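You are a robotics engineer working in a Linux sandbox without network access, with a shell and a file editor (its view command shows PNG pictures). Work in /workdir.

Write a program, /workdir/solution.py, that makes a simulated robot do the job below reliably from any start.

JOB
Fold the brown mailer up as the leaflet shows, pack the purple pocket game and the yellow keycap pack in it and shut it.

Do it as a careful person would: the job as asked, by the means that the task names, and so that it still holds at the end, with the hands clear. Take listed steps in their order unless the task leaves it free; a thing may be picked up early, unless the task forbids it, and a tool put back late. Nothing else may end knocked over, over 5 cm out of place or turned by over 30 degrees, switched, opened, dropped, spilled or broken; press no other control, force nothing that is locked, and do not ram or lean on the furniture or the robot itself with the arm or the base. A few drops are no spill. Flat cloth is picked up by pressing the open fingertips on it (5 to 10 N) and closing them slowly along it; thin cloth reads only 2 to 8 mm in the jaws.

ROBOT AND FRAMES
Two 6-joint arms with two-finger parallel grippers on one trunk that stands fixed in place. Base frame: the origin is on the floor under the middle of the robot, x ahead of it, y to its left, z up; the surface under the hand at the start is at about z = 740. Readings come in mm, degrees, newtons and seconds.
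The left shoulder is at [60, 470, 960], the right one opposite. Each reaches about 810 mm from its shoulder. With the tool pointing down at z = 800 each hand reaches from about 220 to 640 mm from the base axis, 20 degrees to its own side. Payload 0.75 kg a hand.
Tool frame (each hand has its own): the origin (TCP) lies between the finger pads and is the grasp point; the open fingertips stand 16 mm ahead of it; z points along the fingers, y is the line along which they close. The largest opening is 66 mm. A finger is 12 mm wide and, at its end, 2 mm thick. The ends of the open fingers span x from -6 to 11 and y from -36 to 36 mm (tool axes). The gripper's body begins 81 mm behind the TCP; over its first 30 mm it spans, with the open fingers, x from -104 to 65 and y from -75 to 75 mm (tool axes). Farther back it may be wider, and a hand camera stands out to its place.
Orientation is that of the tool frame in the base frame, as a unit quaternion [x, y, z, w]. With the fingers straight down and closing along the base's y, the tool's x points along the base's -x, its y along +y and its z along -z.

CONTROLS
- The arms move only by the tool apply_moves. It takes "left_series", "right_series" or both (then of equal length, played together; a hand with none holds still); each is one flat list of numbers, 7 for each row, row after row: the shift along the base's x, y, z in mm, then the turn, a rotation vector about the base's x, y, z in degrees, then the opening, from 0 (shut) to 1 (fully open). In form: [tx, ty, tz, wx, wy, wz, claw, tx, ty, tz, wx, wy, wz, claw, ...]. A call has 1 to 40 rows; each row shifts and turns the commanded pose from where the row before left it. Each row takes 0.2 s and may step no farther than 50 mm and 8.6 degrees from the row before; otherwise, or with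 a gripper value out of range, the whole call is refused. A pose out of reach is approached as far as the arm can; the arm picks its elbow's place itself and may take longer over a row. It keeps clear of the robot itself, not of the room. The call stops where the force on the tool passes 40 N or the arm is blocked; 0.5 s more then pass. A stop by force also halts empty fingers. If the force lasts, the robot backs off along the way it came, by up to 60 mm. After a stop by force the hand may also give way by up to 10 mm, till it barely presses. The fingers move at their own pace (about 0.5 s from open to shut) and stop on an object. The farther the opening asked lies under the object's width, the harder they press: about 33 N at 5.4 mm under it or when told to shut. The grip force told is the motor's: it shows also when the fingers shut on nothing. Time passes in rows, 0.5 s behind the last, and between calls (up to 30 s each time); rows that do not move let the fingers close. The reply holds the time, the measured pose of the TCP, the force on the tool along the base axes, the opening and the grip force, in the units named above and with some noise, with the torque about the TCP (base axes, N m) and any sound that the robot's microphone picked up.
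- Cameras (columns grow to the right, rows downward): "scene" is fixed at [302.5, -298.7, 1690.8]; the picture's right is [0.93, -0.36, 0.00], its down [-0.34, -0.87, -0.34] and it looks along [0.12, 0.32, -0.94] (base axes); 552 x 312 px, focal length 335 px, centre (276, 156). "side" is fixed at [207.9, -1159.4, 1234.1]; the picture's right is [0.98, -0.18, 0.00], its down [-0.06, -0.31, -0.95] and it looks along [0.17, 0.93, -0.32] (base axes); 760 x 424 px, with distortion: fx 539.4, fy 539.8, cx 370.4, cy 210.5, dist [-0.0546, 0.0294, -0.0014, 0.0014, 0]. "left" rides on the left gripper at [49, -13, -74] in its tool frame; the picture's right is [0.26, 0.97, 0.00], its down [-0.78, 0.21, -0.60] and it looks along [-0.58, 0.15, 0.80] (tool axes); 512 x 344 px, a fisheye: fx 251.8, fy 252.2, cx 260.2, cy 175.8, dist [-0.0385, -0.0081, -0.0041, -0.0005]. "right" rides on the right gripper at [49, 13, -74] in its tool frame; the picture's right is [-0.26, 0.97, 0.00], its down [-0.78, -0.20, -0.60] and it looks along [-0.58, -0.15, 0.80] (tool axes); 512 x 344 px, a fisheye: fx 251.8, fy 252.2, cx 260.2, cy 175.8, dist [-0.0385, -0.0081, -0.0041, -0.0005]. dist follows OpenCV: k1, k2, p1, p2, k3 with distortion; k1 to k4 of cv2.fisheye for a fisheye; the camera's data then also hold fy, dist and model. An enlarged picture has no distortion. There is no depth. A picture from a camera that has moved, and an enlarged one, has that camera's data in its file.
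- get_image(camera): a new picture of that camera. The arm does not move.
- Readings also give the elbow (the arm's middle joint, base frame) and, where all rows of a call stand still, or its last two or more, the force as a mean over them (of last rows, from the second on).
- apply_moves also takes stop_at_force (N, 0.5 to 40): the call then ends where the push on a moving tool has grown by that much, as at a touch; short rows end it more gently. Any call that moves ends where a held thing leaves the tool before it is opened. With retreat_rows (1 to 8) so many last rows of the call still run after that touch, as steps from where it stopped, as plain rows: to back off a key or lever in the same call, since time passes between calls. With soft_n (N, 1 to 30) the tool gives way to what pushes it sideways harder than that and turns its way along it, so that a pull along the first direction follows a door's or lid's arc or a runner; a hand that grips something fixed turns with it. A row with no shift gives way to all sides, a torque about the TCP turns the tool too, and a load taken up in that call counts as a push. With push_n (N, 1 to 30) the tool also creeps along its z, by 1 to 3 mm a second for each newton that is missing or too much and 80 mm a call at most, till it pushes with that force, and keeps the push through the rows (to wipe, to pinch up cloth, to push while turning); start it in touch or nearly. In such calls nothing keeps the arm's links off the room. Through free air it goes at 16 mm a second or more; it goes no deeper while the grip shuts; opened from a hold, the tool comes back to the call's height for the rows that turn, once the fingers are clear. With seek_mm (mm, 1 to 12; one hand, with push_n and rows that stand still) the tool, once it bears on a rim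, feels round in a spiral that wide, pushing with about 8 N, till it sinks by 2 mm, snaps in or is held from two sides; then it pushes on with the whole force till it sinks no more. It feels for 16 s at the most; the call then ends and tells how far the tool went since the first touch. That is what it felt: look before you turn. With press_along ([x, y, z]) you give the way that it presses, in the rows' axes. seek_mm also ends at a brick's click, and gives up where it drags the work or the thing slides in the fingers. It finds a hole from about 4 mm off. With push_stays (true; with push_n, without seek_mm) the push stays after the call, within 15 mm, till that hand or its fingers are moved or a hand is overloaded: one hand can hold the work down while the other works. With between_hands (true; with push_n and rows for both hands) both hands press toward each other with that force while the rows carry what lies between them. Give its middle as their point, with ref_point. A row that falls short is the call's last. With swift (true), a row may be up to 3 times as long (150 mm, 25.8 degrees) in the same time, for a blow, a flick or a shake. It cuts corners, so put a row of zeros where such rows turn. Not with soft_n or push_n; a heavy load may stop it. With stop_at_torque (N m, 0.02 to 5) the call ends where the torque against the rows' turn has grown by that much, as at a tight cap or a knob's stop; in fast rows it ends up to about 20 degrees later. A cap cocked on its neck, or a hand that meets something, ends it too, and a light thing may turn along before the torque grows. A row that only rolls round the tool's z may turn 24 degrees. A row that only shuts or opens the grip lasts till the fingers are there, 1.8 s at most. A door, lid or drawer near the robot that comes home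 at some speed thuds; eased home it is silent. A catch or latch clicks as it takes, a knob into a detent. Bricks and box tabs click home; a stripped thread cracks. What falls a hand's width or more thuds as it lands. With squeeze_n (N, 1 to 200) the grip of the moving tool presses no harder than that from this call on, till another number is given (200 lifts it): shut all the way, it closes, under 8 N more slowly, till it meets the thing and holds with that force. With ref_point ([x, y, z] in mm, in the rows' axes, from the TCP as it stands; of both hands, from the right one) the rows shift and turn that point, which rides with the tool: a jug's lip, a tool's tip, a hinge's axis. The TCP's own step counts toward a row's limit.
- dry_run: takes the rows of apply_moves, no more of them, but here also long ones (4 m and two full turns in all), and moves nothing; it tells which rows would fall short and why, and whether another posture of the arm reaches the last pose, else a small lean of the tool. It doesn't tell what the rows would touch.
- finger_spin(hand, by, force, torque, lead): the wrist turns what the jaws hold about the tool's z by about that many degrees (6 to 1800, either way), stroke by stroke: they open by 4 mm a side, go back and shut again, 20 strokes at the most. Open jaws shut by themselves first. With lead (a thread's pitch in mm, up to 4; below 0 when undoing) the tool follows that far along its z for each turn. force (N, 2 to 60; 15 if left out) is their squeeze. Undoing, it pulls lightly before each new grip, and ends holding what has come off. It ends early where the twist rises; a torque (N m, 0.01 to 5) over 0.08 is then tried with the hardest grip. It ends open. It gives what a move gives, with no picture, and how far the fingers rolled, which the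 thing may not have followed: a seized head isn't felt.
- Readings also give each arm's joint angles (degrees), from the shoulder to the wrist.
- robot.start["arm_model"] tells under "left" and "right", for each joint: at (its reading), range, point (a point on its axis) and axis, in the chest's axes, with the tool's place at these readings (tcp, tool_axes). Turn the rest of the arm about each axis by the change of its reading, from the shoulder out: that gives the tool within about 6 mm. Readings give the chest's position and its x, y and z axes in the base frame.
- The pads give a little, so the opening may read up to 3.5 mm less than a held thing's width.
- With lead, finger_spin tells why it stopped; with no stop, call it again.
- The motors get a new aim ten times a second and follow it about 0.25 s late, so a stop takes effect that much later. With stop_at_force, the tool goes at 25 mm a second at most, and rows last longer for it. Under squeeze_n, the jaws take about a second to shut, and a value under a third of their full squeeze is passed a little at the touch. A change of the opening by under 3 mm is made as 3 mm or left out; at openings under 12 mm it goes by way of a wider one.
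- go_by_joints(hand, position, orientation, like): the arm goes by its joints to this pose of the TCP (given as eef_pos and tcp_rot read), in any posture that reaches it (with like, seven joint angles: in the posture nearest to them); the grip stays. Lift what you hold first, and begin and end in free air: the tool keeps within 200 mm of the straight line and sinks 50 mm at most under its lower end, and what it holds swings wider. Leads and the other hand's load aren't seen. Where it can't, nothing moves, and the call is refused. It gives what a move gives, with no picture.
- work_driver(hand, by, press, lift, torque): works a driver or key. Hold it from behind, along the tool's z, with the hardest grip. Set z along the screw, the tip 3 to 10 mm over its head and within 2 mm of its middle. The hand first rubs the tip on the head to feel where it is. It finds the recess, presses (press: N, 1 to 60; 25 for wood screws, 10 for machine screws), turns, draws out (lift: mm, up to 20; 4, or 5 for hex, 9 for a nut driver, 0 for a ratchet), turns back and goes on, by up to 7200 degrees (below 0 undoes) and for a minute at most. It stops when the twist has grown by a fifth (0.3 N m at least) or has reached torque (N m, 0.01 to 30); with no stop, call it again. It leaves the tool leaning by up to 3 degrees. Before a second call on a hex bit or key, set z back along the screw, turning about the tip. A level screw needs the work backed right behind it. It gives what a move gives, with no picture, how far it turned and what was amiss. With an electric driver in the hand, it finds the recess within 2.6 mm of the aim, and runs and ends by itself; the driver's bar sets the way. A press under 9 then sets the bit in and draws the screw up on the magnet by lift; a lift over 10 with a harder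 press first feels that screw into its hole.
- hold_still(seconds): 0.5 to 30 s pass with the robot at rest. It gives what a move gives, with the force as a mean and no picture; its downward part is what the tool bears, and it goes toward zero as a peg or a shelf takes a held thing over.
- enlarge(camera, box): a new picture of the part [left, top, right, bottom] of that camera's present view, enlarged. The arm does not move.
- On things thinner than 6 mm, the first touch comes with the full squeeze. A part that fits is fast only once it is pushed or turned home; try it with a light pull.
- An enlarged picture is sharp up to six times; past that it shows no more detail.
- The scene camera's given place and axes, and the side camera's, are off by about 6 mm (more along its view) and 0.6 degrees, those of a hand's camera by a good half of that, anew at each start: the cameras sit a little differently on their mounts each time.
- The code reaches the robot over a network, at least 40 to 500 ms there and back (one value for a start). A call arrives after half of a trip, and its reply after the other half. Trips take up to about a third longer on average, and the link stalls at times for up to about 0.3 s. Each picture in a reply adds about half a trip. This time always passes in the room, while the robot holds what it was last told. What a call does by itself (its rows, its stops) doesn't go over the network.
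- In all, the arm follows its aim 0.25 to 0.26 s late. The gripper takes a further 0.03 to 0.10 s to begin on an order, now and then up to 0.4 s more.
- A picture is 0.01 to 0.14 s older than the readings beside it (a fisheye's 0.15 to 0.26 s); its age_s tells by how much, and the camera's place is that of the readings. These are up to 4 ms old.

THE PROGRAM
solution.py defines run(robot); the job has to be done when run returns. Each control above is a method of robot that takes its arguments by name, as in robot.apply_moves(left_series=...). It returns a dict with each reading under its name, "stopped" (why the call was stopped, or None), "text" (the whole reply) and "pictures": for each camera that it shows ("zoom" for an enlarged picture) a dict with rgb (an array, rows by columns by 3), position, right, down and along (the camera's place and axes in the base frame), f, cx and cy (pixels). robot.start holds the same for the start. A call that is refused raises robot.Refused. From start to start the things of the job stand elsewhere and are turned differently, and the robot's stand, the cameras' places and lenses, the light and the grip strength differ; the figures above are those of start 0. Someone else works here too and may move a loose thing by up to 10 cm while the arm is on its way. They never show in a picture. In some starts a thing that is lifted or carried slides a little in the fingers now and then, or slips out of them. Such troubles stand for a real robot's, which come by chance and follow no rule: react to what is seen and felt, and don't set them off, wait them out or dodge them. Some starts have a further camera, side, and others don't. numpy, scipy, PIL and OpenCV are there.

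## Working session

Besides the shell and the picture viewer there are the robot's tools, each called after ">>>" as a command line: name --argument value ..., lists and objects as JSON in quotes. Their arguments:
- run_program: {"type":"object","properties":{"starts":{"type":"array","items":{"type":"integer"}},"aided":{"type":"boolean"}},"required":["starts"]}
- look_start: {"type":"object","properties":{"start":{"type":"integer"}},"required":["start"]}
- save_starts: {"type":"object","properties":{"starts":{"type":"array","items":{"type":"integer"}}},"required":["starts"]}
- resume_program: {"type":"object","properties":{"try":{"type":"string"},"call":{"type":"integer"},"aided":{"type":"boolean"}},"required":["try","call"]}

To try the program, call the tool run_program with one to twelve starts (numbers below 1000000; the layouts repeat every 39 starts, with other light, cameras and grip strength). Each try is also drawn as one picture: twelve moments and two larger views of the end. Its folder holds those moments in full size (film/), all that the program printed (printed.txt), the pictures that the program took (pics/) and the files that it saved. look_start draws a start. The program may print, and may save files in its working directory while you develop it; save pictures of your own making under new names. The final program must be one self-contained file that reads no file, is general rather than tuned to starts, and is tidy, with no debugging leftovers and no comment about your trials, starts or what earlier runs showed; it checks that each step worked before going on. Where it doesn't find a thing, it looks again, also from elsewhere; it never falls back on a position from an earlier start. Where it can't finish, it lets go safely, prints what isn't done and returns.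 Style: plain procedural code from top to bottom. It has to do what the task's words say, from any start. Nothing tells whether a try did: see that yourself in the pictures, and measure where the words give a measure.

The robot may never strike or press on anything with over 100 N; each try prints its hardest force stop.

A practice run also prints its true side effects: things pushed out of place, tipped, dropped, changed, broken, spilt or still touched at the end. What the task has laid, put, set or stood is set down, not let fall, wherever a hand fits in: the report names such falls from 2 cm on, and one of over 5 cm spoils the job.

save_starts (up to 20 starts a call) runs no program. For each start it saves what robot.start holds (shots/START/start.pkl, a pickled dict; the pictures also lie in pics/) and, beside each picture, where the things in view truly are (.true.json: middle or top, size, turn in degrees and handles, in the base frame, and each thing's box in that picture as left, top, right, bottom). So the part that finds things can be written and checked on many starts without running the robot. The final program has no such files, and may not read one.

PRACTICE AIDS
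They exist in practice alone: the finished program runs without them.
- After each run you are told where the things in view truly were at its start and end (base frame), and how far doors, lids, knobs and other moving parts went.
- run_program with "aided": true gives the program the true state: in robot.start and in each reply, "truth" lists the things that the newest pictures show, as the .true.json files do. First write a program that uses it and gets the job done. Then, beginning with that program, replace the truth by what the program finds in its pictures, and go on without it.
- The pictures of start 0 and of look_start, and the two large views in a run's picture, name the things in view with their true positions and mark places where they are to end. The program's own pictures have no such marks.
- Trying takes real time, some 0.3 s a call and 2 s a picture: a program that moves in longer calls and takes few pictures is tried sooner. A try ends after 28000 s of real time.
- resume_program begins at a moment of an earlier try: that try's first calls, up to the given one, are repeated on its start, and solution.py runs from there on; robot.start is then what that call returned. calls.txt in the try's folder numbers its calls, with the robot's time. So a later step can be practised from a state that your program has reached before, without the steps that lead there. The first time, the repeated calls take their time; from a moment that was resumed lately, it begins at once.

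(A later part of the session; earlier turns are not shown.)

```bash
cd /workdir/dev; cat p1_model.py p3_arm.py
```

```text
import numpy as np
import cv2
from scipy.spatial.transform import Rotation as Rot

TABLE = 740.0
CARD = 3.0
HANDS = ("left", "right")
SIDE = {"left": 1, "right": -1}


# ---------------------------------------------------------------- geometry

def rx(degrees):
    return Rot.from_euler("x", degrees, degrees=True).as_matrix()


def ry(degrees):
    return Rot.from_euler("y", degrees, degrees=True).as_matrix()


def rz(degrees):
    return Rot.from_euler("z", degrees, degrees=True).as_matrix()


def turn(vector):
    """Rotation matrix of a rotation vector in degrees."""
    return cv2.Rodrigues(np.radians(np.asarray(vector, float)))[0]


def turn_vector(matrix):
    return np.degrees(Rot.from_matrix(matrix).as_rotvec())


def frame(position=(0, 0, 0), rotation=np.eye(3)):
    pose = np.eye(4)
    pose[:3, :3] = rotation
    pose[:3, 3] = position
    return pose


def hinge(point, axis, degrees):
    rotation = turn(np.asarray(axis, float) * degrees)
    return frame(point - rotation @ point, rotation)


def carry(pose, points):
    return np.asarray(points, float) @ pose[:3, :3].T + pose[:3, 3]


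def inverse(pose):
    return frame(-pose[:3, :3].T @ pose[:3, 3], pose[:3, :3].T)


def on_table(place):
    """Frame of a thing that lies on the table at (x, y, yaw)."""
    return frame((place[0], place[1], TABLE), rz(place[2]))


# ---------------------------------------------------------------- the mailer's die-cut
# Mailer frame: u runs from the front wall to the lid, v to the left, z up from the table.

def make_panels():
    """Name -> (parent, point on the crease, axis of folding, outline in the flat blank)."""
    def both(half):
        return half + [(u, -v) for u, v in half[::-1]]

    def fore_aft(half):
        return half + [(-u, v) for u, v in half[::-1]]

    listed = [
        ("base", None, (0, 0), (1, 0), both([(52.5, 83.2), (-52.5, 83.2)])),
        ("front", "base", (-52.5, 0), (-1, 0),
         both([(-52.5, 80), (-109.5, 80), (-109.5, 10.5), (-103.5, 8.5), (-99.5, 3)])),
        ("back", "base", (52.5, 0), (1, 0), both([(109.5, 80), (52.5, 80)])),
        ("lid", "back", (109.5, 0), (1, 0), both([(211.2, 72.5), (109.5, 72.5)])),
        ("flap", "lid", (211.2, 0), (1, 0),
         both([(261.7, 45), (260, 53.3), (254.3, 61.7), (247.5, 65.8), (241, 67.2), (211.2, 67.2)])),
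    ]
    ear = [(107, 80), (105.6, 103.2), (91.5, 127.7), (60, 127.7), (55.3, 123.3), (55.3, 80)]
    for hand, s in SIDE.items():
        for name, parent, crease, outline in (
            ("front ear", "front", 80, [(-u, v) for u, v in ear]),
            ("back ear", "back", 80, ear),
            ("outer", "base", 83.2, fore_aft([(52.5, 83.2), (54, 89), (54, 140.3)])),
            ("top", hand + " outer", 140.3, fore_aft([(49.7, 140.3), (49.4, 147.1)])),
            ("inner", hand + " top", 147.1,
             fore_aft([(49.4, 147.1), (46.4, 201.7), (38.3, 201.7), (35.5, 204.5), (19.5, 204.5), (16.5, 201.7)])),
            ("wing", "lid", 72.3,
             [(204.5, 72.3), (187.7, 119.5), (155.6, 119.5), (143, 112.4), (131.6, 104), (122.3, 94.8),
              (115.7, 85.3), (112, 76), (111.7, 72.3)]),
        ):
            listed.append((hand + " " + name, parent, (0, s * crease), (0, s), [(u, s * v) for u, v in outline]))
    return {name: (parent, np.array([*point, CARD / 2]), np.cross([*away, 0], [0, 0, 1.0]), np.array(outline, float))
            for name, parent, point, away, outline in listed}


PANELS = make_panels()
SLOTS = [np.array([(u + du, v + dv) for du, dv in ((11, 2.3), (11, -2.3), (-11, -2.3), (-11, 2.3))])
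         for u in (27.5, -27.5) for v in (76.6, -76.6)]


def panel_frames(folds):
    """Where each panel lies in the mailer frame, given the creases' angles."""
    frames = {}
    for name, (parent, point, axis, _) in PANELS.items():
        frames[name] = frames[parent] @ hinge(point, axis, folds.get(name, 0.0)) if parent else np.eye(4)
    return frames


def rim_samples(outline, low, high, spacing):
    """Points along both rims of a plate, each with the direction of its edge."""
    points, tangents = [], []
    for a, b in zip(outline, np.roll(outline, -1, 0)):
        length = np.linalg.norm(b - a)
        count = int(round(length / spacing))
        for k in range(count):
            for z in (low, high):
                points.append([*(a + (b - a) * (k + 0.5) / count), z])
                tangents.append([*((b - a) / length), 0])
    return np.array(points), np.array(tangents)


RIMS = {name: rim_samples(panel[3], 0, CARD, 5.0) for name, panel in PANELS.items()}


# ---------------------------------------------------------------- cameras

def camera_frame(picture):
    axes = np.column_stack([picture["right"], picture["down"], picture["along"]])
    left, _, right = np.linalg.svd(axes)
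    return frame(picture["position"], left @ right)


def pixels(picture, local):
    """Pixels of points that are given in the camera's own frame."""
    x, y, z = np.moveaxis(np.asarray(local, float), -1, 0)
    k = picture.get("dist")
    if picture.get("model") == "fisheye":
        radius = np.hypot(x, y) + 1e-9
        angle = np.minimum(np.arctan2(radius, z), 1.45)
        t = angle ** 2
        scale = angle * (1 + t * (k[0] + t * (k[1] + t * (k[2] + t * k[3])))) / radius
        a, b = x * scale, y * scale
    else:
        z = np.maximum(z, 1.0)
        a, b = x / z, y / z
        if k is not None:
            t = np.minimum(a * a + b * b, 2.0)
            scale = 1 + t * (k[0] + t * (k[1] + t * k[4]))
            a, b = (a * scale + 2 * k[2] * a * b + k[3] * (t + 2 * a * a),
                    b * scale + k[2] * (t + 2 * b * b) + 2 * k[3] * a * b)
    return np.stack([a * picture["f"] + picture["cx"], b * picture.get("fy", picture["f"]) + picture["cy"]], -1)


def sample(image, places):
    places = np.clip(places, -9, 9999).astype(np.float32)
    return cv2.remap(image, places[..., 0], places[..., 1], cv2.INTER_LINEAR)


def tint(rgb):
    """Above zero on card, below zero on the green table, about zero on the grey robot."""
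    rgb = rgb.astype(np.float32)
    return (rgb[..., 0] - rgb[..., 1]) / (rgb.sum(-1) + 30)


# ---------------------------------------------------------------- the arms
# A hand's pose is that of its fingertips; "true" joint angles are the readings plus their offsets.

JOINTS = [0, 1, 3, 4, 5, 6]
FRICTION = np.array([0.17, 1.0, 0.38, 0.17, 0.2, 0.21])     # degrees by which a joint trails its aim
STIFFNESS = np.array([43, 265, 227, 78, 37, 10.4])          # N m per radian
TIP = frame((0, 0, 16))
DOWN = np.diag([-1.0, 1.0, -1.0])
WIDEST = 66.0


def new_state(robot):
    start = robot.start
    state = {"robot": robot, "reply": start, "start": start, "folds": {}}
    for key in ("chain", "offset", "mount", "opening", "command", "doubt", "weight", "last"):
        state[key] = {}
    chest = frame(start["chest position"], np.array(start["chest axes"]).T)
    for hand in HANDS:
        model = start["arm_model"][hand]
        axes = np.array(model["axis"])[JOINTS]
        left, _, right = np.linalg.svd(np.array(model["tool_axes"]).T)
        state["chain"][hand] = {
            "at": np.array(model["at"])[JOINTS], "range": np.array(model["range"])[JOINTS],
            "points": carry(chest, np.array(model["point"])[JOINTS]),
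            "axes": axes / np.linalg.norm(axes, axis=1, keepdims=True) @ chest[:3, :3].T,
            "tip": chest @ frame(model["tcp"], left @ right) @ TIP}
        state["offset"][hand] = np.zeros(6)
        state["mount"][hand] = np.zeros(6)
        state["opening"][hand] = WIDEST
        state["weight"][hand] = 1.0
        guess_command(state, hand)
    return state


def forward(chain, angles):
    """Pose of the fingertips, its change per radian of each joint, and the places of the joints."""
    pose, points, axes = np.eye(4), [], []
    for point, axis, angle in zip(chain["points"], chain["axes"], angles - chain["at"]):
        points.append(pose[:3, :3] @ point + pose[:3, 3])
        axes.append(pose[:3, :3] @ axis)
        pose = pose @ hinge(point, axis, angle)
    pose = pose @ chain["tip"]
    axes, points = np.array(axes), np.array(points)
    return pose, np.vstack([np.cross(axes, pose[:3, 3] - points).T, axes.T]), points


def sag(chain, angles):
    """Degrees by which the arm's weight pulls each joint off its aim."""
    pose, jacobian, points = forward(chain, angles)
    levers = np.tile(27.0 * pose[:3, 2], (6, 1))
    levers[:2] += 1.02 * (points[2] - points[:2])
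    levers[:3] += 0.8 * (points[4] - points[:3])
    return np.degrees((jacobian[3:].T * np.cross(levers, [0, 0, -9.81e-3])).sum(1) / STIFFNESS)


def solve_joints(chain, goal, angles):
    """Joint angles for a pose; out of reach the hand leans rather than fall short."""
    weights = np.array([1, 1, 1, 60, 60, 60.0])
    low, high = chain["range"][:, 0] + 4, chain["range"][:, 1] - 4
    low[2] = 26
    angles = np.clip(angles, low, high)
    for _ in range(25):
        pose, jacobian, _ = forward(chain, angles)
        miss = weights * np.r_[goal[:3, 3] - pose[:3, 3], cv2.Rodrigues(goal[:3, :3] @ pose[:3, :3].T)[0][:, 0]]
        slope = jacobian * weights[:, None]
        for _ in range(2):
            step = np.degrees(np.linalg.solve(slope.T @ slope + 4.0 * np.eye(6), slope.T @ miss))
            slope[:, ((angles <= low) & (step < 0)) | ((angles >= high) & (step > 0))] = 0
        angles = np.clip(angles + step * min(1, 15 / (np.abs(step).max() + 1e-9)), low, high)
        if np.abs(step).max() < 0.01:
            break
    return angles


def read_joints(state, hand):
    return np.array(state["reply"][hand + "_joint angles"], float)[JOINTS]


def hand_pose(state, hand):
    """Where the fingertips truly are."""
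    return forward(state["chain"][hand], read_joints(state, hand) + state["offset"][hand])[0]


def guess_command(state, hand):
    """Takes the commanded pose, which no reading tells, to be the one that holds the arm where it is."""
    chain, angles = state["chain"][hand], read_joints(state, hand)
    state["command"][hand] = forward(chain, angles - state["weight"][hand] * sag(chain, angles))[0] @ inverse(TIP)
    state["doubt"][hand] = np.diag(np.array([4, 4, 5, 0.7, 0.7, 0.7, 0.15]) ** 2)
    state["last"][hand] = None


def learn_command(state, hand, expected, trusted):
    """Kalman step for the commanded pose and the arm's weight, from where a free move has ended."""
    chain, angles = state["chain"][hand], read_joints(state, hand)
    pose, jacobian, _ = forward(chain, angles)
    effect = np.zeros((6, 6))
    effect[:3, :3] = np.eye(3)
    effect[3:, 3:] = np.radians(pose[:3, :3])
    effect[:3, 3:] = np.cross(effect[3:, 3:].T, pose[:3, :3] @ TIP[:3, 3]).T
    slope = np.column_stack([np.degrees(np.linalg.pinv(jacobian) @ effect), sag(chain, angles)])
    noise = np.array([0.12, 0.14, 0.14, 0.2, 0.2, 0.2]) * np.where(trusted, 1, 20)
    noise[[3, 5]] /= max(abs(np.sin(np.radians(angles[4]))), 0.01)
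    doubt = state["doubt"][hand] + np.diag(np.array([0.1, 0.1, 0.1, 0.02, 0.02, 0.02, 0]) ** 2)
    spread = slope @ doubt @ slope.T + np.diag(noise ** 2)
    miss = angles - expected
    surprise = miss @ np.linalg.solve(spread, miss) / 15
    gain = doubt @ slope.T @ np.linalg.inv(spread + max(surprise - 1, 0) * np.diag(noise ** 2))
    change, command = gain @ miss, state["command"][hand]
    state["doubt"][hand] = (np.eye(7) - gain @ slope) @ doubt
    state["command"][hand] = frame(command[:3, 3] + change[:3], command[:3, :3] @ turn(change[3:6]))
    state["weight"][hand] += change[6]


def between(start, goal, count):
    spin = turn_vector(goal[:3, :3] @ start[:3, :3].T)
    return [frame(start[:3, 3] + (goal[:3, 3] - start[:3, 3]) * k / count, turn(spin * k / count) @ start[:3, :3])
            for k in range(1, count + 1)]


def rows_needed(start, goal, step):
    spin = np.linalg.norm(turn_vector(goal[:3, :3] @ start[:3, :3].T))
    return int(max(1, np.ceil(np.linalg.norm(goal[:3, 3] - start[:3, 3]) / step), np.ceil(spin / min(7, step / 2 + 1))))


def row(pose, opening=0.0, force=(0, 0, 0)):
    """A fingertip pose with the opening and the force that the tips are to put on what they touch."""
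    return pose, float(opening), np.array(force, float)


def plan_aims(state, hand, path):
    """Joint aims for the rows: each leads its joint by its friction, its weight and the force wanted."""
    chain, offset = state["chain"][hand], state["offset"][hand]
    angles = read_joints(state, hand)
    lead, aims = np.zeros(6), []
    for pose, _, force in path:
        wanted = solve_joints(chain, pose, angles + offset) - offset
        lead = np.clip(lead + 6 * (wanted - angles), -FRICTION, FRICTION)
        angles = wanted
        load = np.degrees(forward(chain, angles + offset)[1][:3].T @ force / 1000 / STIFFNESS)
        rest = angles + load - state["weight"][hand] * sag(chain, angles)
        aims.append(rest + lead)
    return aims + [aims[-1], aims[-1], rest], angles, np.abs(lead) > 0.99 * FRICTION


def follow(state, paths, touching=(), **options):
    """Plays rows for one hand or both; a hand in touching may be held up by what it touches."""
    count = max(len(path) for path in paths.values())
    paths = {hand: list(path) + [path[-1]] * (count - len(path)) for hand, path in paths.items()}
    plans = {hand: plan_aims(state, hand, path) for hand, path in paths.items()}
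    tools = {hand: [state["command"][hand]] + [forward(state["chain"][hand], aim)[0] @ inverse(TIP) for aim in plan[0]]
             for hand, plan in plans.items()}
    rows = {hand: [] for hand in paths}
    for k in range(count + 3):
        steps = {hand: np.r_[tool[k + 1][:3, 3] - tool[k][:3, 3],
                             turn_vector(tool[k + 1][:3, :3] @ tool[k][:3, :3].T)] for hand, tool in tools.items()}
        parts = int(max(max(np.linalg.norm(s[:3]) / 48, np.linalg.norm(s[3:]) / 8.3) for s in steps.values())) + 1
        for hand, step in steps.items():
            rows[hand] += [[*(step / parts), np.clip(paths[hand][min(k, count - 1)][1] / WIDEST, 0, 1)]] * parts
    for hand, path in paths.items():
        state["opening"][hand] = path[-1][1]
    for first in range(0, len(rows[hand]), 40):
        series = {hand + "_series": np.ravel(rows[hand][first:first + 40]).tolist() for hand in rows}
        state["reply"] = state["robot"].apply_moves(**series, **options)
        if state["reply"]["stopped"]:
            for hand in HANDS:
                guess_command(state, hand)
            return False
    for hand, (_, wanted, moved) in plans.items():
        state["command"][hand] = tools[hand][-1]
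        state["last"][hand] = paths[hand][-1]
        if hand not in touching and not paths[hand][-1][2].any():
            learn_command(state, hand, wanted, moved)
    return True


def route(state, hand, stops, step):
    """Rows from where the hand was last sent through the stops, step mm apart."""
    pose, opening, force = state["last"][hand] or row(hand_pose(state, hand), state["opening"][hand])
    path = []
    for goal, goal_opening, goal_force in stops:
        count = rows_needed(pose, goal, step)
        for k, between_pose in enumerate(between(pose, goal, count), 1):
            path.append((between_pose, goal_opening, force + (goal_force - force) * k / count))
        pose, force = goal, goal_force
    return path


def move(state, step=30, touching=(), **stops):
    return follow(state, {hand: route(state, hand, way, step) for hand, way in stops.items()}, touching)
```

```bash
cd /workdir/dev; cat p4_moves.py dbg.py e9.py geo.py mk.sh mont.py
```

```text
# ---------------------------------------------------------------- poses in the mailer frame

def lean(hand, outward=0.0, away=0.0, roll=0.0):
    """Tool axes: rolled, then leaning away from the robot and out to the hand's own side (degrees)."""
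    return rx(-SIDE[hand] * outward) @ ry(away) @ rz(SIDE[hand] * roll) @ DOWN


def finger_at(point, rotation, opening, toward):
    """Pose that puts one fingertip on the point; the other finger lies toward the given direction."""
    side = np.sign(rotation[:, 1] @ np.asarray(toward, float))
    return frame(np.asarray(point, float) + side * rotation[:, 1] * opening / 2, rotation)


def about_crease(name, angle):
    """Motion of a panel, whose parent lies flat, from flat to that angle."""
    return hinge(PANELS[name][1], PANELS[name][2], angle)


def shifted(pose, shift):
    return frame(pose[:3, 3] + np.asarray(shift, float), pose[:3, :3])


def at(state, pose, opening=0.0, force=(0, 0, 0)):
    """A row whose pose and force are given in the mailer frame."""
    mailer = on_table(state["place"])
    return row(mailer @ pose, opening, mailer[:3, :3] @ np.asarray(force, float))


def steps(*keys, count=6):
    """Values in between the given tuples of numbers."""
    return [value for a, b in zip(keys, keys[1:]) for value in np.linspace(a, b, count + 1)[1:]]


def rest(state, seconds):
    state["reply"] = state["robot"].hold_still(seconds=seconds)


def press_down(state, hand, pose, opening, force):
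    """Sets the fingertips down from just above the pose and presses there."""
    path = route(state, hand, [at(state, shifted(pose, (0, 0, 8)), opening)], 8)
    state["last"][hand] = path[-1]
    path += route(state, hand, [at(state, pose, opening)], 3)
    path += [at(state, pose, opening, (0, 0, -force * part)) for part in (0.3, 0.65, 1)]
    return follow(state, {hand: path}, HANDS)


def hook_pose(name, spot, rotation, angle, opening):
    """The inner finger stands on the spot; the hand is turned about it like the panel."""
    axis = PANELS[name][2]
    return finger_at((*spot, CARD - 1), turn(axis * angle) @ rotation, opening, np.cross([0, 0, 1], axis))


def hook(state, hand, name, edge, rotation, angle, gap=5.0):
    """Raises a flat panel: one fingertip pins the card by the crease, the other lifts the free edge."""
    outward = np.cross([0, 0, 1], PANELS[name][2])
    spot = np.array(edge) + outward[:2] * (gap - WIDEST)
    flat = hook_pose(name, spot, rotation, -2.6, WIDEST)
    move(state, **{hand: [at(state, shifted(flat, (0, 0, 30)), WIDEST)]})
    press_down(state, hand, flat, WIDEST, 18); log = [tips(state, hand, outward)]
    path = [at(state, shifted(flat, -outward * gap / 2 * part), 15, (0, 0, -18)) for part in (0, 0.3, 0.6, 1, 1)]
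    follow(state, {hand: path}, HANDS, squeeze_n=9); log += [tips(state, hand, outward)]
    width = state["reply"][hand + "_width"]
    poses = [hook_pose(name, spot, rotation, a, width) for a, in steps((-2.6,), (angle,), count=11)]
    follow(state, {hand: [at(state, pose, 15, (0, 0, -15)) for pose in poses]}, HANDS); log += [tips(state, hand, outward), now(state, name)]
    rest(state, 4)
    path = [at(state, poses[-1], WIDEST, (0, 0, -8))] * 3
    follow(state, {hand: path + [at(state, shifted(poses[-1], (0, 0, up)), WIDEST) for up in (0, 6, 20, 35)]}, HANDS, squeeze_n=200)
    print('hook', name, *log, 'rest', now(state, name), trueplace(state['reply']))


def slide(state, hand, grip, opening, goal, also=None):
    """Slides the mailer to the goal under the fingertips, which already press on it."""
    start, goal = np.array(state["place"], float), np.array(goal, float)
    reach = np.linalg.norm(goal[:2] - start[:2]) + 2.5 * abs(goal[2] - start[2])
    paths = {hand: [at(state, grip, opening, (0, 0, -7))]}
    for place in steps(start, goal, count=int(reach / 7) + 2):
        state["place"] = place
        pose = on_table(place) @ grip
        way = pose[:3, 3] - paths[hand][-1][0][:3, 3]
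        paths[hand].append(row(pose, opening, 3.5 * way / (np.linalg.norm(way) + 1e-6) + [0, 0, -7]))
        for other, (held, held_opening) in (also or {}).items():
            paths.setdefault(other, []).append(at(state, held, held_opening))
    paths[hand].append(at(state, grip, opening, (0, 0, -7)))
    return follow(state, paths, HANDS)


def wing_grip(hand, back, wing, reach):
    """Jaws astride the hand's own lid wing, with the tips that far from its crease."""
    grip = frame((178, SIDE[hand] * (72.3 + reach), CARD / 2), rz(-SIDE[hand] * 24) @ lean(hand, 90) @ rz(180))
    return panel_frames({"back": back, hand + " wing": wing})[hand + " wing"] @ grip


WEDGE = np.array([(x * (6 + 0.31 * back) + 1, y * (1.5 + 0.43 * back), -back)
                  for back in range(0, 44, 2) for x in (-1, 0, 1) for y in (-1, 0, 1)])


def against(folds, name, spot, rotation, clear=0.0):
    """Pose of the shut fingers that just touch a panel's outer face, with their tips over the spot."""
    panel = panel_frames(folds)[name]
    local = WEDGE @ (panel[:3, :3].T @ rotation).T + [*spot, 0]
    outline = PANELS[name][3].astype(np.float32)
    depth = max(point[2] for point in local if cv2.pointPolygonTest(outline, tuple(point[:2]), True) > -1)
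    return frame(carry(panel, (*spot, -depth - clear)), rotation)


import pickle
OUT={}
def tdict(r):
    t=r['truth']; t=t if isinstance(t,list) else t['things']
    return {x['name'].replace('brown mailer ',''):x for x in t}
SHORT={'front wall':'F','back wall':'B','lid':'L','tuck flap':'T'}
for _h in('left','right'):
    for _n,_s in(('front ear','fe'),('back ear','be'),('outer wall','o'),('wall top','t'),('inner wall','i'),('lid wing','w')): SHORT[_h+' '+_n]=_h[0]+_s
def angs(r):
    if 'truth' not in r: return ''
    T=tdict(r); m=T.get('brown mailer',{})
    return '[%d] %s %s t%s '%(len(T),np.array(m.get('centre',[0])).astype(int),m.get('yaw',-90)+90,m.get('tilt'))+' '.join('%s:%d'%(s,T[n]['now']) for n,s in SHORT.items() if n in T and abs(T[n]['now'])>0.6)
def trueplace(r):
    T=tdict(r); m=T['brown mailer']
    return np.array([*m['centre'][:2],m['yaw']+90.])
def rep(st,tag):
    Mi=inverse(on_table(st['place']))
    print(tag.ljust(8),*[h[0].upper()+str(carry(Mi,hand_pose(st,h)[:3,3]).round().astype(int))+'f'+str(np.round(st['reply'][h+'_force']).astype(int)) for h in HANDS],angs(st['reply']),'STOP '+st['reply']['stopped'][:60] if st['reply']['stopped'] else '')
def snap(st,tag,cam='scene',at=(0,0,30),half=220):
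    if cam not in st['start']['pictures']: cam='scene'
    if cam in HANDS:
        OUT[tag]=st['robot'].get_image(camera=cam)['pictures'][cam]; return
    c=st['start']['pictures'][cam]; loc=carry(inverse(camera_frame(c))@on_table(st['place']),at); u=pixels(c,loc); H,W=c['rgb'].shape[:2]
    w=half*c['f']/np.linalg.norm(loc); h=w*H/W; u=np.clip(u,[w,h],[W-w,H-h])
    OUT[tag]=st['robot'].enlarge(camera=cam,box=[int(u[0]-w),int(u[1]-h),int(u[0]+w),int(u[1]+h)])['pictures']['zoom']
def dump(): pickle.dump(OUT,open('out.pkl','wb'))
def setup20(robot):
    st=new_state(robot); st['place']=np.array([316,-14.1,1.7])
    st['offset']={'left':np.array([-.2,.8,-1.1,-.2,2,-2.3]),'right':np.array([-1.3,.3,-.4,3.3,1.2,.3])}
    return st
def P(st,u,v,z,R=np.eye(3)): return on_table(st['place'])@frame((u,v,z),R@DOWN)
def wait(st,s): st['reply']=st['robot'].hold_still(seconds=s)
np.set_printoptions(suppress=True,linewidth=200)
def rp(st,tag,h,short=False):
    Mi=inverse(on_table(st['place'])); H=Mi@hand_pose(st,h); w=st['reply'][h+'_width']
    print(tag.ljust(6),h[0],carry(H,(0,w/2,0)).round().astype(int),carry(H,(0,-w/2,0)).round().astype(int),'w',w,st['reply'][h+'_grasp_force'],'f',np.round(st['reply'][h+'_force']).astype(int),'' if short else angs(st['reply']),st['reply']['stopped'] or '')
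import glob,os
class Count:
    def __init__(s,robot,n=0): s.r=robot; s.n=n; s.start=robot.start; s.Refused=robot.Refused
    def __getattr__(s,name):
        f=getattr(s.r,name)
        def g(**k):
            s.n+=1; return f(**k)
        return g
def ck(st,name):
    d={k:v for k,v in st.items() if k!='robot'}; d['ncalls']=st['robot'].n
    pickle.dump(d,open('ck_%s.pkl'%name,'wb')); print('CK',name,st['robot'].n,'t',st['reply'].get('clock'))
def load(robot,runno,name):
    st=pickle.load(open(glob.glob('/workdir/runs/%s_*'%runno)[0]+'/ck_%s.pkl'%name,'rb')); st['robot']=Count(robot,st['ncalls']); return st
def now(st,name): return tdict(st['reply'])[name.replace('wing','lid wing').replace('inner','inner wall').replace('front$','')+(' wall' if name in('front','back') else '')]['now']
def tips(st,h,outward):
    H=inverse(on_table(st['place']))@hand_pose(st,h); w=st['reply'][h+'_width']; sg=np.sign(H[:3,1]@outward)
    return ' '.join('(%.1f %.1f)'%(q@outward,q[2]) for q in (carry(H,(0,-sg*w/2,0)),carry(H,(0,sg*w/2,0))))
def run(robot):
    robot=Count(robot); st=setup20(robot); p=lambda *a: P(st,*a)
    try:
        move(st,left=[row(p(0,420,260))],right=[row(p(0,-420,260))]); robot.get_image(camera='scene')
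        h='right'; o='left'; s=-1
        H=frame((5,-s*134,2),lean(o,33,0,90))
        move(st,**{o:[at(st,shifted(H,(0,-s*60,120)),60),at(st,shifted(H,(0,0,30)),60)]}); press_down(st,o,H,60,15); rp(st,'hold',o)
        slide(st,o,H,60,(300,-65,0)); follow(st,{o:[at(st,H,60,(0,0,-20))]},HANDS); rp(st,'slid',o); st['place']=trueplace(st['reply'])
        move(st,**{h:[at(st,frame((150,s*150,150),lean(h,0,-15)),66)]})
        hook(st,h,h+' wing',(171,s*119.5),lean(h,0,-15),29,gap=6)
        ck(st,'a')
        G=lambda b,w,d,op,F=(0,0,0): at(st,wing_grip(h,b,w,d),op,F)
        move(st,20,**{h:[at(st,frame((150,s*130,120),lean(h,10,0,60)),50),at(st,shifted(wing_grip(h,0,43,70),(0,0,30)),50),G(0,43,62,50)]}); print(read_joints(st,h))
        follow(st,{h:[G(0,43,d,op) for d,op in steps((62,50),(48,56),(31,46),(22,16),count=4)]},HANDS); rp(st,'fork',h)
        follow(st,{h:[G(0,43,22,0)]*4},HANDS,squeeze_n=20); rp(st,'pinch',h)
        ck(st,'b')
        for a,b in (((0,43),(30,30)),((30,30),(60,10)),((60,10),(90,0))):
            follow(st,{h:[G(*k,22,0) for k in steps(a,b)]},HANDS); rp(st,'up',h)
        ck(st,'c')
        slide(st,o,H,60,(402,0,0),{h:(wing_grip(h,90,0,22),0)}); follow(st,{o:[at(st,H,60,(0,0,-20))]},HANDS)
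        rp(st,'drag',h); rp(st,'drag',o); ck(st,'d'); st['place']=trueplace(st['reply'])
        for a,b in (((90,0),(110,0)),((110,0),(130,0)),((130,0),(148,-3))):
            follow(st,{h:[G(*k,22,0) for k in steps(a,b)]},HANDS); rp(st,'over',h)
        wait(st,4)
        follow(st,{h:[G(*k,22,0) for k in steps((148,-3),(88,-6),count=10)]},HANDS); rp(st,'back',h)
        follow(st,{h:[G(88,0,d,40) for d in (22,22,22,35,50,70,90)]},HANDS,squeeze_n=200); rp(st,'free',h); snap(st,'free','side',(50,0,80)); snap(st,'free2','scene',(50,0,80))
        ck(st,'e')
    finally: dump()
import pickle,sys,glob,itertools
from scipy.spatial import ConvexHull,cKDTree
for _f in sorted(glob.glob('/workdir/dev/p[0-9]_*.py')): exec(open(_f).read())
np.set_printoptions(suppress=True,linewidth=200,precision=1)
def box(x,y,d): return np.array([(a,b,-c) for a in x for b in y for c in d],float)
def pieces(hand,w):
    P={}
    for s in (1,-1):
        v=[]
        for d,xl,xh,yi,yo in ((0,-5,7,0,1.5),(56,-23,24,4.4,26),(76,-30,30,6,28),(95,-30,30,7,28)):
            v+=[(x,s*(w/2+y),-d) for x in(xl,xh) for y in(yi,yo)]
        P['f%+d'%s]=np.array(v,float)
    P['rail']=np.vstack([box((-31,31),(-25,25),(95,114)),box((-18,18),(-74,74),(95,114))])
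    c=-13*SIDE[hand]
    P['cam']=box((43,65),(c-10,c+10),(86,106)); P['stalk']=box((25,50),(c-4,c+4),(96,106))
    P['prop']=box((-90,-25),(-15,15),(120,152))
    P['house']=np.vstack([box((-104,-80),(-22,22),(100,150)),box((-130,-100),(-22,22),(115,160))])
    P['base']=box((-32,32),(-32,32),(114,216))
    return P
def cloud(V,step=7):
    h=ConvexHull(V); out=[]
    for s in h.simplices:
        a,b,c=V[s]; n=int(max(np.linalg.norm(a-b),np.linalg.norm(a-c),np.linalg.norm(b-c))/step)+1
        out+=[a+(b-a)*i/n+(c-a)*j/n for i in range(n+1) for j in range(n+1-i)]
    out=np.array(out); _,k=np.unique(np.round(out/(step*.6)),axis=0,return_index=True); return np.vstack([V,out[k]])
_C={}
def hand_cloud(hand,w):
    if hand not in _C:
        P=pieces(hand,0); cl={k:cloud(v,4 if k[0]=='f' else 9) for k,v in P.items()}
        _C[hand]=(np.vstack(list(cl.values())),np.concatenate([[k]*len(v) for k,v in cl.items()]))
    p,n=_C[hand]; p=p.copy(); p[n=='f+1',1]+=w/2; p[n=='f-1',1]-=w/2; return p,n
def panel_dist(pts,name,pose):
    L=carry(inverse(pose),pts); O=PANELS[name][3]; a=O[None]; e=(np.roll(O,-1,0)-O)[None]; d=L[:,None,:2]-a
    t=np.clip((d*e).sum(-1)/(e*e).sum(-1),0,1); dist=np.linalg.norm(d-t[...,None]*e,axis=-1).min(1)
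    cr=((d[...,1]<0)!=(d[...,1]-e[...,1]<0))&(d[...,0]<e[...,0]*d[...,1]/np.where(e[...,1]==0,1e-9,e[...,1]))
    dist[cr.sum(1)%2==1]=0
    return np.hypot(dist,np.maximum(np.abs(L[:,2]-1.5)-1.5,0))
class _R: start=pickle.load(open('/workdir/shots/20/start.pkl','rb'))
ST=new_state(_R)
def joints(hand,pose,q=None):
    ch=ST['chain'][hand]; q=read_joints(ST,hand) if q is None else q
    for _ in range(3): q=solve_joints(ch,pose,q)
    T,_,pts=forward(ch,q); return q,np.linalg.norm(T[:3,3]-pose[:3,3])+np.linalg.norm(turn_vector(T[:3,:3]@pose[:3,:3].T)),pts
def arm_cloud(hand,pose,w,q=None):
    q,err,pts=joints(hand,pose,q); p,n=hand_cloud(hand,w)
    return q,err,carry(pose,p),n,np.linspace(pts[2],pts[4],16)
def check(M,folds,poses,skip=(),tipskip=14):
    """poses: hand->(pose in base, opening). returns dict of clearances"""
    out={}; A={}
    for h,(pose,w) in poses.items():
        q,err,p,n,fore=A[h]=arm_cloud(h,pose,w); loc=hand_cloud(h,w)[0]; far=loc[:,2]<-tipskip
        out[h[0]+' ik']=round(err,1); out[h[0]+' q']=q.round().astype(int).tolist()
        out[h[0]+' table']=round(p[far,2].min()-TABLE)
        out[h[0]+' beam']=round(np.hypot(np.maximum(p[:,0]-178,0),np.maximum(p[:,2]-833,0)).min())
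        near=[]
        for name,f in panel_frames(folds).items():
            if name in skip or abs(f[2,2]-1)<1e-6 and abs(f[2,3])<1e-6: continue
            d=panel_dist(p[far],name,M@f); k=d.argmin(); near.append((round(d[k]),name,str(n[far][k])))
        out[h[0]+' near']=sorted(near)[:3]
    if len(A)==2:
        a,b=A['left'],A['right']; t=cKDTree(b[2])
        out['hands']=round(min(t.query(a[2])[0].min(),t.query(a[4])[0].min()-35,cKDTree(a[2]).query(b[4])[0].min()-35,cKDTree(a[4]).query(b[4])[0].min()-70))
    return out
def draw(M,folds,poses,views=((0,0),(90,0),(0,90)),scale=.9,size=(400,330),title=''):
    ims=[]
    for az,el in views:
        R=np.array([[0,-1,0],[0,0,-1],[1,0,0.]])@ry(-el)@rz(-az); c=M[:3,3]+[0,0,100]
        im=np.full((size[1],size[0],3),255,np.uint8); items=[]
        for name,f in panel_frames(folds).items():
            O=PANELS[name][3]; V=carry(M@f,np.vstack([np.c_[O,0*O[:,0]],np.c_[O,0*O[:,0]+3]])); sh=.6+.4*abs((M@f)[:3,2]@[.3,.5,.8]); items.append((V,(110*sh,170*sh,220*sh)))
        items.append((np.array([(x,y,z) for x in(100,178) for y in(-300,300) for z in(760,833)],float),(215,215,215)))
        for h,(pose,w) in poses.items():
            for k,V in pieces(h,w).items(): items.append((carry(pose,V),(200,120,90) if h=='left' else (90,160,90)))
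            pts=joints(h,pose)[2]; items.append((np.vstack([p+box((-25,25),(-25,25),(-25,25)) for p in(pts[2],pts[4])]),(170,170,170)))
        for V,col in sorted(items,key=lambda it:-((it[0].mean(0)-c)@R.T)[2]):
            uv=(((V-c)@R.T)[:,:2]*scale+np.array(size)/2).astype(np.int32); H=cv2.convexHull(uv); o=im.copy(); cv2.fillConvexPoly(o,H,col); im=cv2.addWeighted(o,.6,im,.4,0); cv2.polylines(im,[H],True,(40,40,40),1,cv2.LINE_AA)
        cv2.putText(im,title,(4,14),0,.45,(0,0,255),1); ims.append(im)
    return np.hstack(ims)
#!/bin/bash
cd /workdir; cat dev/p[0-9]_*.py dev/dbg.py "$@" > solution.py; python3 -m py_compile solution.py
import pickle,numpy as np,cv2,sys,glob
d=sorted(glob.glob('/workdir/runs/*'))[-1] if sys.argv[1]=='last' else glob.glob('/workdir/runs/%s_*'%sys.argv[1])[0]
o=pickle.load(open(d+'/out.pkl','rb'))
nc=int(sys.argv[2]); w=int(sys.argv[3]); keys=sys.argv[4:] or [k for k in o if isinstance(o[k],dict) and 'rgb' in o[k]]
ims=[]
for k in keys:
    im=o[k]['rgb']; h=int(w*0.6); s=min(w/im.shape[1],h/im.shape[0]); im=cv2.resize(im,None,fx=s,fy=s,interpolation=cv2.INTER_AREA)
    c=np.zeros((h,w,3),np.uint8); c[:im.shape[0],:im.shape[1]]=im[:h,:w]
    cv2.putText(c,k,(4,16),0,0.55,(255,0,0),2); ims.append(c)
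while len(ims)%nc: ims.append(0*ims[0])
cv2.imwrite('/workdir/dev/m.png',np.vstack([np.hstack(ims[i:i+nc]) for i in range(0,len(ims),nc)])[:,:,::-1])
```

```bash
cd /workdir/dev; cat p2_vision.py
```

```text
# ---------------------------------------------------------------- finding the mailer in pictures

def prepare(picture, camera):
    """A picture with its camera's frame and the colour channel that tells card from table."""
    rgb = cv2.GaussianBlur(picture["rgb"].astype(np.float32), (0, 0), 0.8)
    return {"picture": picture, "camera": camera, "rgb": rgb, "tint": tint(rgb)}


def silhouette(view, to_camera, folds):
    """Mask of the mailer as the camera would see it, at twice the picture's size."""
    height, width = view["tint"].shape
    mask = np.zeros((2 * height, 2 * width), np.uint8)
    for name, pose in panel_frames(folds).items():
        outline = PANELS[name][3]
        steps = np.linspace(0, 1, 6, endpoint=False)[None, :, None]
        dense = (outline[:, None] + (np.roll(outline, -1, 0) - outline)[:, None] * steps).reshape(-1, 2)
        for z in (0, CARD / 2, CARD):
            local = carry(to_camera @ pose, np.column_stack([dense, np.full(len(dense), z)]))
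            corners = np.clip(pixels(view["picture"], local), -5000, 5000) * 2 + 0.5
            cv2.fillPoly(mask, [np.round(corners * 8).astype(np.int32)], 1, shift=3)
    if all(abs(angle) < 20 for name, angle in folds.items() if "outer" in name):
        for slot in SLOTS:
            hole = np.ones_like(mask)
            for z in (0, CARD):
                local = carry(to_camera, np.column_stack([slot, np.full(4, z)]))
                corners = np.clip(pixels(view["picture"], local), -5000, 5000) * 2 + 0.5
                hole &= cv2.fillPoly(np.zeros_like(mask), [np.round(corners * 8).astype(np.int32)], 1, shift=3)
    return mask


def outline_matches(view, to_camera, folds, reach):
    """Pairs points of the model's silhouette with the card-to-table edges near them."""
    picture = view["picture"]
    height, width = view["tint"].shape
    mask = silhouette(view, to_camera, folds)
    names, points, spots, normals = [], [], [], []
    for name, pose in panel_frames(folds).items():
        rim, tangent = RIMS[name]
        local = carry(to_camera @ pose, rim)
        spot = pixels(picture, local)
        along = pixels(picture, carry(to_camera @ pose, rim + tangent)) - spot
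        normal = along[:, ::-1] * [1, -1] / (np.linalg.norm(along, axis=1, keepdims=True) + 1e-9)
        covered = [sample(mask, ((spot + normal * d) * 2 + 0.5)[None])[0] > 0 for d in (1.0, 3.0, -1.0, -3.0)]
        outward, inward = ~(covered[0] | covered[1]), ~(covered[2] | covered[3])
        normal[inward] *= -1
        keep = (outward != inward) & (local[:, 2] > 15)
        keep &= (spot > 3).all(1) & (spot < [width - 4, height - 4]).all(1)
        other = (spot.reshape(-1, 2, 2)[:, ::-1].reshape(-1, 2) - spot)
        keep &= (other * normal).sum(1) <= 0
        names += [name] * int(keep.sum())
        points.append(rim[keep]), spots.append(spot[keep]), normals.append(normal[keep])
    names, points, spots, normals = np.array(names), np.vstack(points), np.vstack(spots), np.vstack(normals)
    if not len(points):
        return names, points, spots, normals, 0
    steps = np.arange(-reach - 3, reach + 3.01, 0.5)
    line = sample(view["tint"], spots[:, None] + normals[:, None] * steps[None, :, None])
    inside, outside = line[:, :-12], line[:, 12:]
    middle, span = view.get("levels", (0.0, 0.16))
    clear = np.minimum(inside - middle, middle - outside) > 0.22 * span
    half = (inside + outside) / 2
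    before, after = line[:, 6:-6] - half, line[:, 7:-5] - half
    crossing = clear & (before >= 0) & (after < 0)
    offsets = steps[6:-6] + 0.5 * before / np.where(crossing, before - after, 1)
    best = np.where(crossing, np.abs(offsets), np.inf).argmin(1)
    rows = np.arange(len(best))
    found = crossing[rows, best]
    targets = spots + normals * offsets[rows, best][:, None]
    return names[found], points[found], targets[found], normals[found], len(found)


def learn_levels(view, to_camera, folds):
    """Tint halfway between card and table in this picture, and the step between them."""
    mask = silhouette(view, to_camera, folds)[::2, ::2]
    near = cv2.dilate(mask, np.ones((41, 41), np.uint8)) > 0
    values = view["tint"][near & (view["rgb"].sum(-1) > 150)]
    if len(values) > 200:
        low, high = np.percentile(values, [8, 88])
        view["levels"] = ((low + high) / 2, max(high - low, 0.09))


def fit_outline(views, pose_of, folds_of, guess, spread, reaches):
    """Least squares of the silhouettes in all views; pose_of(x, k) takes the mailer into camera k."""
    guess, spread = np.array(guess, float), np.array(spread, float)
    x = guess.copy()
    for k, view in enumerate(views):
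        learn_levels(view, pose_of(x, k), folds_of(x))
    for reach in reaches:
        matches = [outline_matches(view, pose_of(x, k), folds_of(x), reach) for k, view in enumerate(views)]

        def misses(y):
            frames = panel_frames(folds_of(y))
            parts = [np.zeros(0)]
            for k, (names, points, targets, normals, _) in enumerate(matches):
                local, to_camera = np.zeros_like(points), pose_of(y, k)
                for name in set(names):
                    local[names == name] = carry(to_camera @ frames[name], points[names == name])
                parts.append(((pixels(views[k]["picture"], local) - targets) * normals).sum(1))
            return np.concatenate(parts)

        miss = misses(x)
        slope = np.column_stack([(misses(x + step) - miss) / 0.02 for step in 0.02 * np.eye(len(x))])
        move, scale = np.zeros(len(x)), max(0.8, reach / 4)
        for _ in range(6):
            weight = 1 / (1 + ((miss + slope @ move) / scale) ** 2) ** 2 / (2 * scale) ** 2
            normal = slope.T @ (slope * weight[:, None]) + np.diag(spread ** -2)
            move = -np.linalg.solve(normal, slope.T @ (weight * miss) + (x - guess) / spread ** 2)
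        x = x + move
    close = np.abs(misses(x)) < 1.2
    names = np.concatenate([m[0] for m in matches]).astype(str)
    return {"x": x, "error": np.sqrt(np.diag(np.linalg.inv(normal))), "information": normal,
            "hits": int(close.sum()), "tried": sum(m[4] for m in matches), "names": names[close],
            "rms": float(np.sqrt(np.mean(misses(x)[close] ** 2))) if close.any() else 9.0}


def top_view(view, centre, half, cell, height):
    """The picture laid out on a level plane: rows along x, columns along y."""
    steps = np.arange(-half, half + cell / 2, cell)
    xs, ys = np.meshgrid(centre[0] + steps, centre[1] + steps, indexing="ij")
    local = carry(inverse(view["camera"]), np.stack([xs, ys, np.full_like(xs, height)], -1))
    spots = pixels(view["picture"], local)
    spots[local[..., 2] < 0.3 * np.linalg.norm(local, axis=-1)] = -9
    return sample(view["rgb"], spots)


def search_blank(view, centre, slack, yaws):
    """Best (x, y, yaw) of the flat blank by its colour, and how much of it was seen (0 to 1)."""
    cell, size = 4.0, 70
    top = top_view(view, centre, slack + size * cell, cell, TABLE + CARD)
    shade = tint(top)
    bright = top.sum(-1) > 120
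    middle = np.mean(np.percentile(shade[bright], [15, 92])) if bright.sum() > 100 else 0.0
    votes = (np.clip((shade - middle) / 0.04, -1, 1) * bright).astype(np.float32)
    best = (-np.inf, None)
    for yaw in yaws:
        shape = np.zeros((2 * size + 1,) * 2, np.uint8)
        for panel in PANELS.values():
            corners = (panel[3] @ rz(yaw)[:2, :2].T / cell + size)[:, ::-1]
            cv2.fillPoly(shape, [np.round(corners * 8).astype(np.int32)], 1, shift=3)
        stencil = 2.0 * shape - cv2.dilate(shape, np.ones((11, 11), np.uint8))
        scores = cv2.matchTemplate(votes, stencil.astype(np.float32), cv2.TM_CCORR) / np.abs(stencil).sum()
        row, column = np.unravel_index(scores.argmax(), scores.shape)
        if scores[row, column] > best[0]:
            place = (centre[0] - slack + row * cell, centre[1] - slack + column * cell, yaw)
            best = (float(scores[row, column]), np.array(place, float))
    return best[1], best[0]
```

View /workdir/start0/pics/000_scene.png

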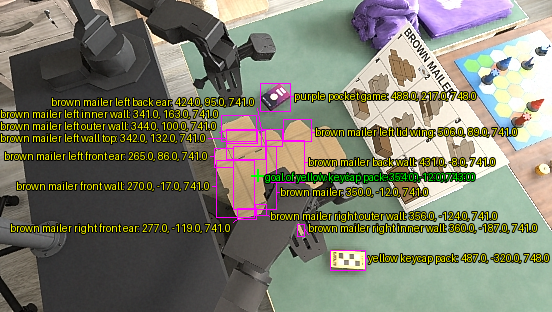

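```bash
cd /workdir; python3 dev/mont.py 026 2 600; ls runs/026_start20 runs/026_start20/*/ | head -60; cat runs/026_start20/printed.txt
```

```text
runs/026_start20:
calls.txt
ck_a.pkl
ck_b.pkl
ck_c.pkl
ck_d.pkl
ck_e.pkl
film
film.png
out.pkl
pics
printed.txt
solution.py

runs/026_start20/film/:
00_0s.png
01_3s.png
02_19s.png
03_24s.png
04_30s.png
05_37s.png
06_50s.png
07_57s.png
08_62s.png
09_69s.png
10_81s.png
11_81s.png

runs/026_start20/pics/:
000_left.json
000_left.png
000_right.json
000_right.png
000_scene.json
000_scene.png
000_side.json
000_side.png
002_scene.json
002_scene.png
040_zoom.json
040_zoom.png
041_zoom.json
041_zoom.png
hold   l [-24 133   2] [ 36 133   3] w 59.9 0.2 f [ 2 -3 14] [16] [317 -15 742] 2.0 t0 lt:1 
slid   l [-31 132   2] [ 29 131   2] w 59.7 0.1 f [-2 -5 18] [16] [300 -68 742] 2.0 t0 lt:1 
hook right wing (59.5 3.1) (124.0 0.6) (66.3 2.8) (120.1 0.8) (64.2 3.9) (108.3 28.3) 35.0 rest 14.8 [303. -66.   3.]
CK a 13 t 37.0
[ 17.6  55.2  67.   45.7  80.6 164.7]
fork   r [180 -96  12] [180 -85  23] w 15.8 0.6 f [-5 -4  2] [16] [303 -66 744] 3.0 t2 lfe:1 lbe:1 lo:1 lt:1 rw:22 
pinch  r [180 -89  18] [180 -87  19] w 2.1 18.3 f [-7 -2  2] [16] [303 -66 742] 3.0 t0 lfe:1 lbe:1 lt:1 lw:1 rw:41 
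CK b 16 t 49.7
up     r [157 -94  69] [156 -93  70] w 2.1 17.8 f [ 1 -1 -1] [16] [299 -66 746] 1.0 t3 B:17 L:11 lfe:2 lbe:1 lo:2 lt:1 lw:1 rw:27 
up     r [117 -96 109] [115 -96 110] w 2.1 18.2 f [ 7  1 -3] [16] [299 -66 744] 1.0 t2 B:49 L:9 lfe:1 lbe:1 lo:1 lt:1 lw:1 rw:9 
up     r [ 57 -95 126] [ 54 -95 126] w 2.3 18.5 f [ 4 -1 -2] [16] [299 -66 743] 1.0 t1 L:7 lfe:1 lbe:1 lo:0 lt:1 lw:1 
CK c 19 t 56.8
drag   r [ 54 -95 125] [ 52 -95 125] w 2.1 17.9 f [2 0 1] [16] [383  -5 743] 5.0 t1 L:8 lfe:1 lbe:1 lo:1 lw:1 rw:5 
drag   l [-17 139   2] [ 42 141   3] w 58.7 0.0 f [ 7  3 18] [16] [383  -5 743] 5.0 t1 L:8 lfe:1 lbe:1 lo:1 lw:1 rw:5 
CK d 21 t 63.8
over   r [ 14 -96 120] [ 12 -96 120] w 2.1 18.3 f [2 0 0] [16] [382  -5 743] 5.0 t1 L:5 lfe:1 lbe:1 lo:0 lw:1 rw:1 
over   r [-24 -97  99] [-25 -97  98] w 2.1 18.2 f [ 1 -3  0] [16] [382  -5 742] 4.0 t0 L:5 lbe:1 lw:1 rw:1 
over   r [-49 -97  73] [-50 -97  71] w 2.3 18.8 f [-3 -7  4] [16] [382  -5 741] 4.0 t0 L:11 lbe:-3 lw:1 rbe:-3 
back   r [ 60 -96 126] [ 58 -96 126] w 2.1 18.1 f [-4 -2  0] [16] [382  -5 743] 5.0 t1 L:1 lfe:1 lbe:-1 lo:1 li:0 lw:1 rbe:-1 rw:-5 
free   r [  76 -162  123] [  36 -162  125] w 40.1 0.0 f [ 1  0 -2] [16] [382  -5 742] 5.0 t0 B:78 lfe:1 lbe:-1 li:0 lw:1 rbe:-1 rw:4 
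CK e 29 t 81.2
```

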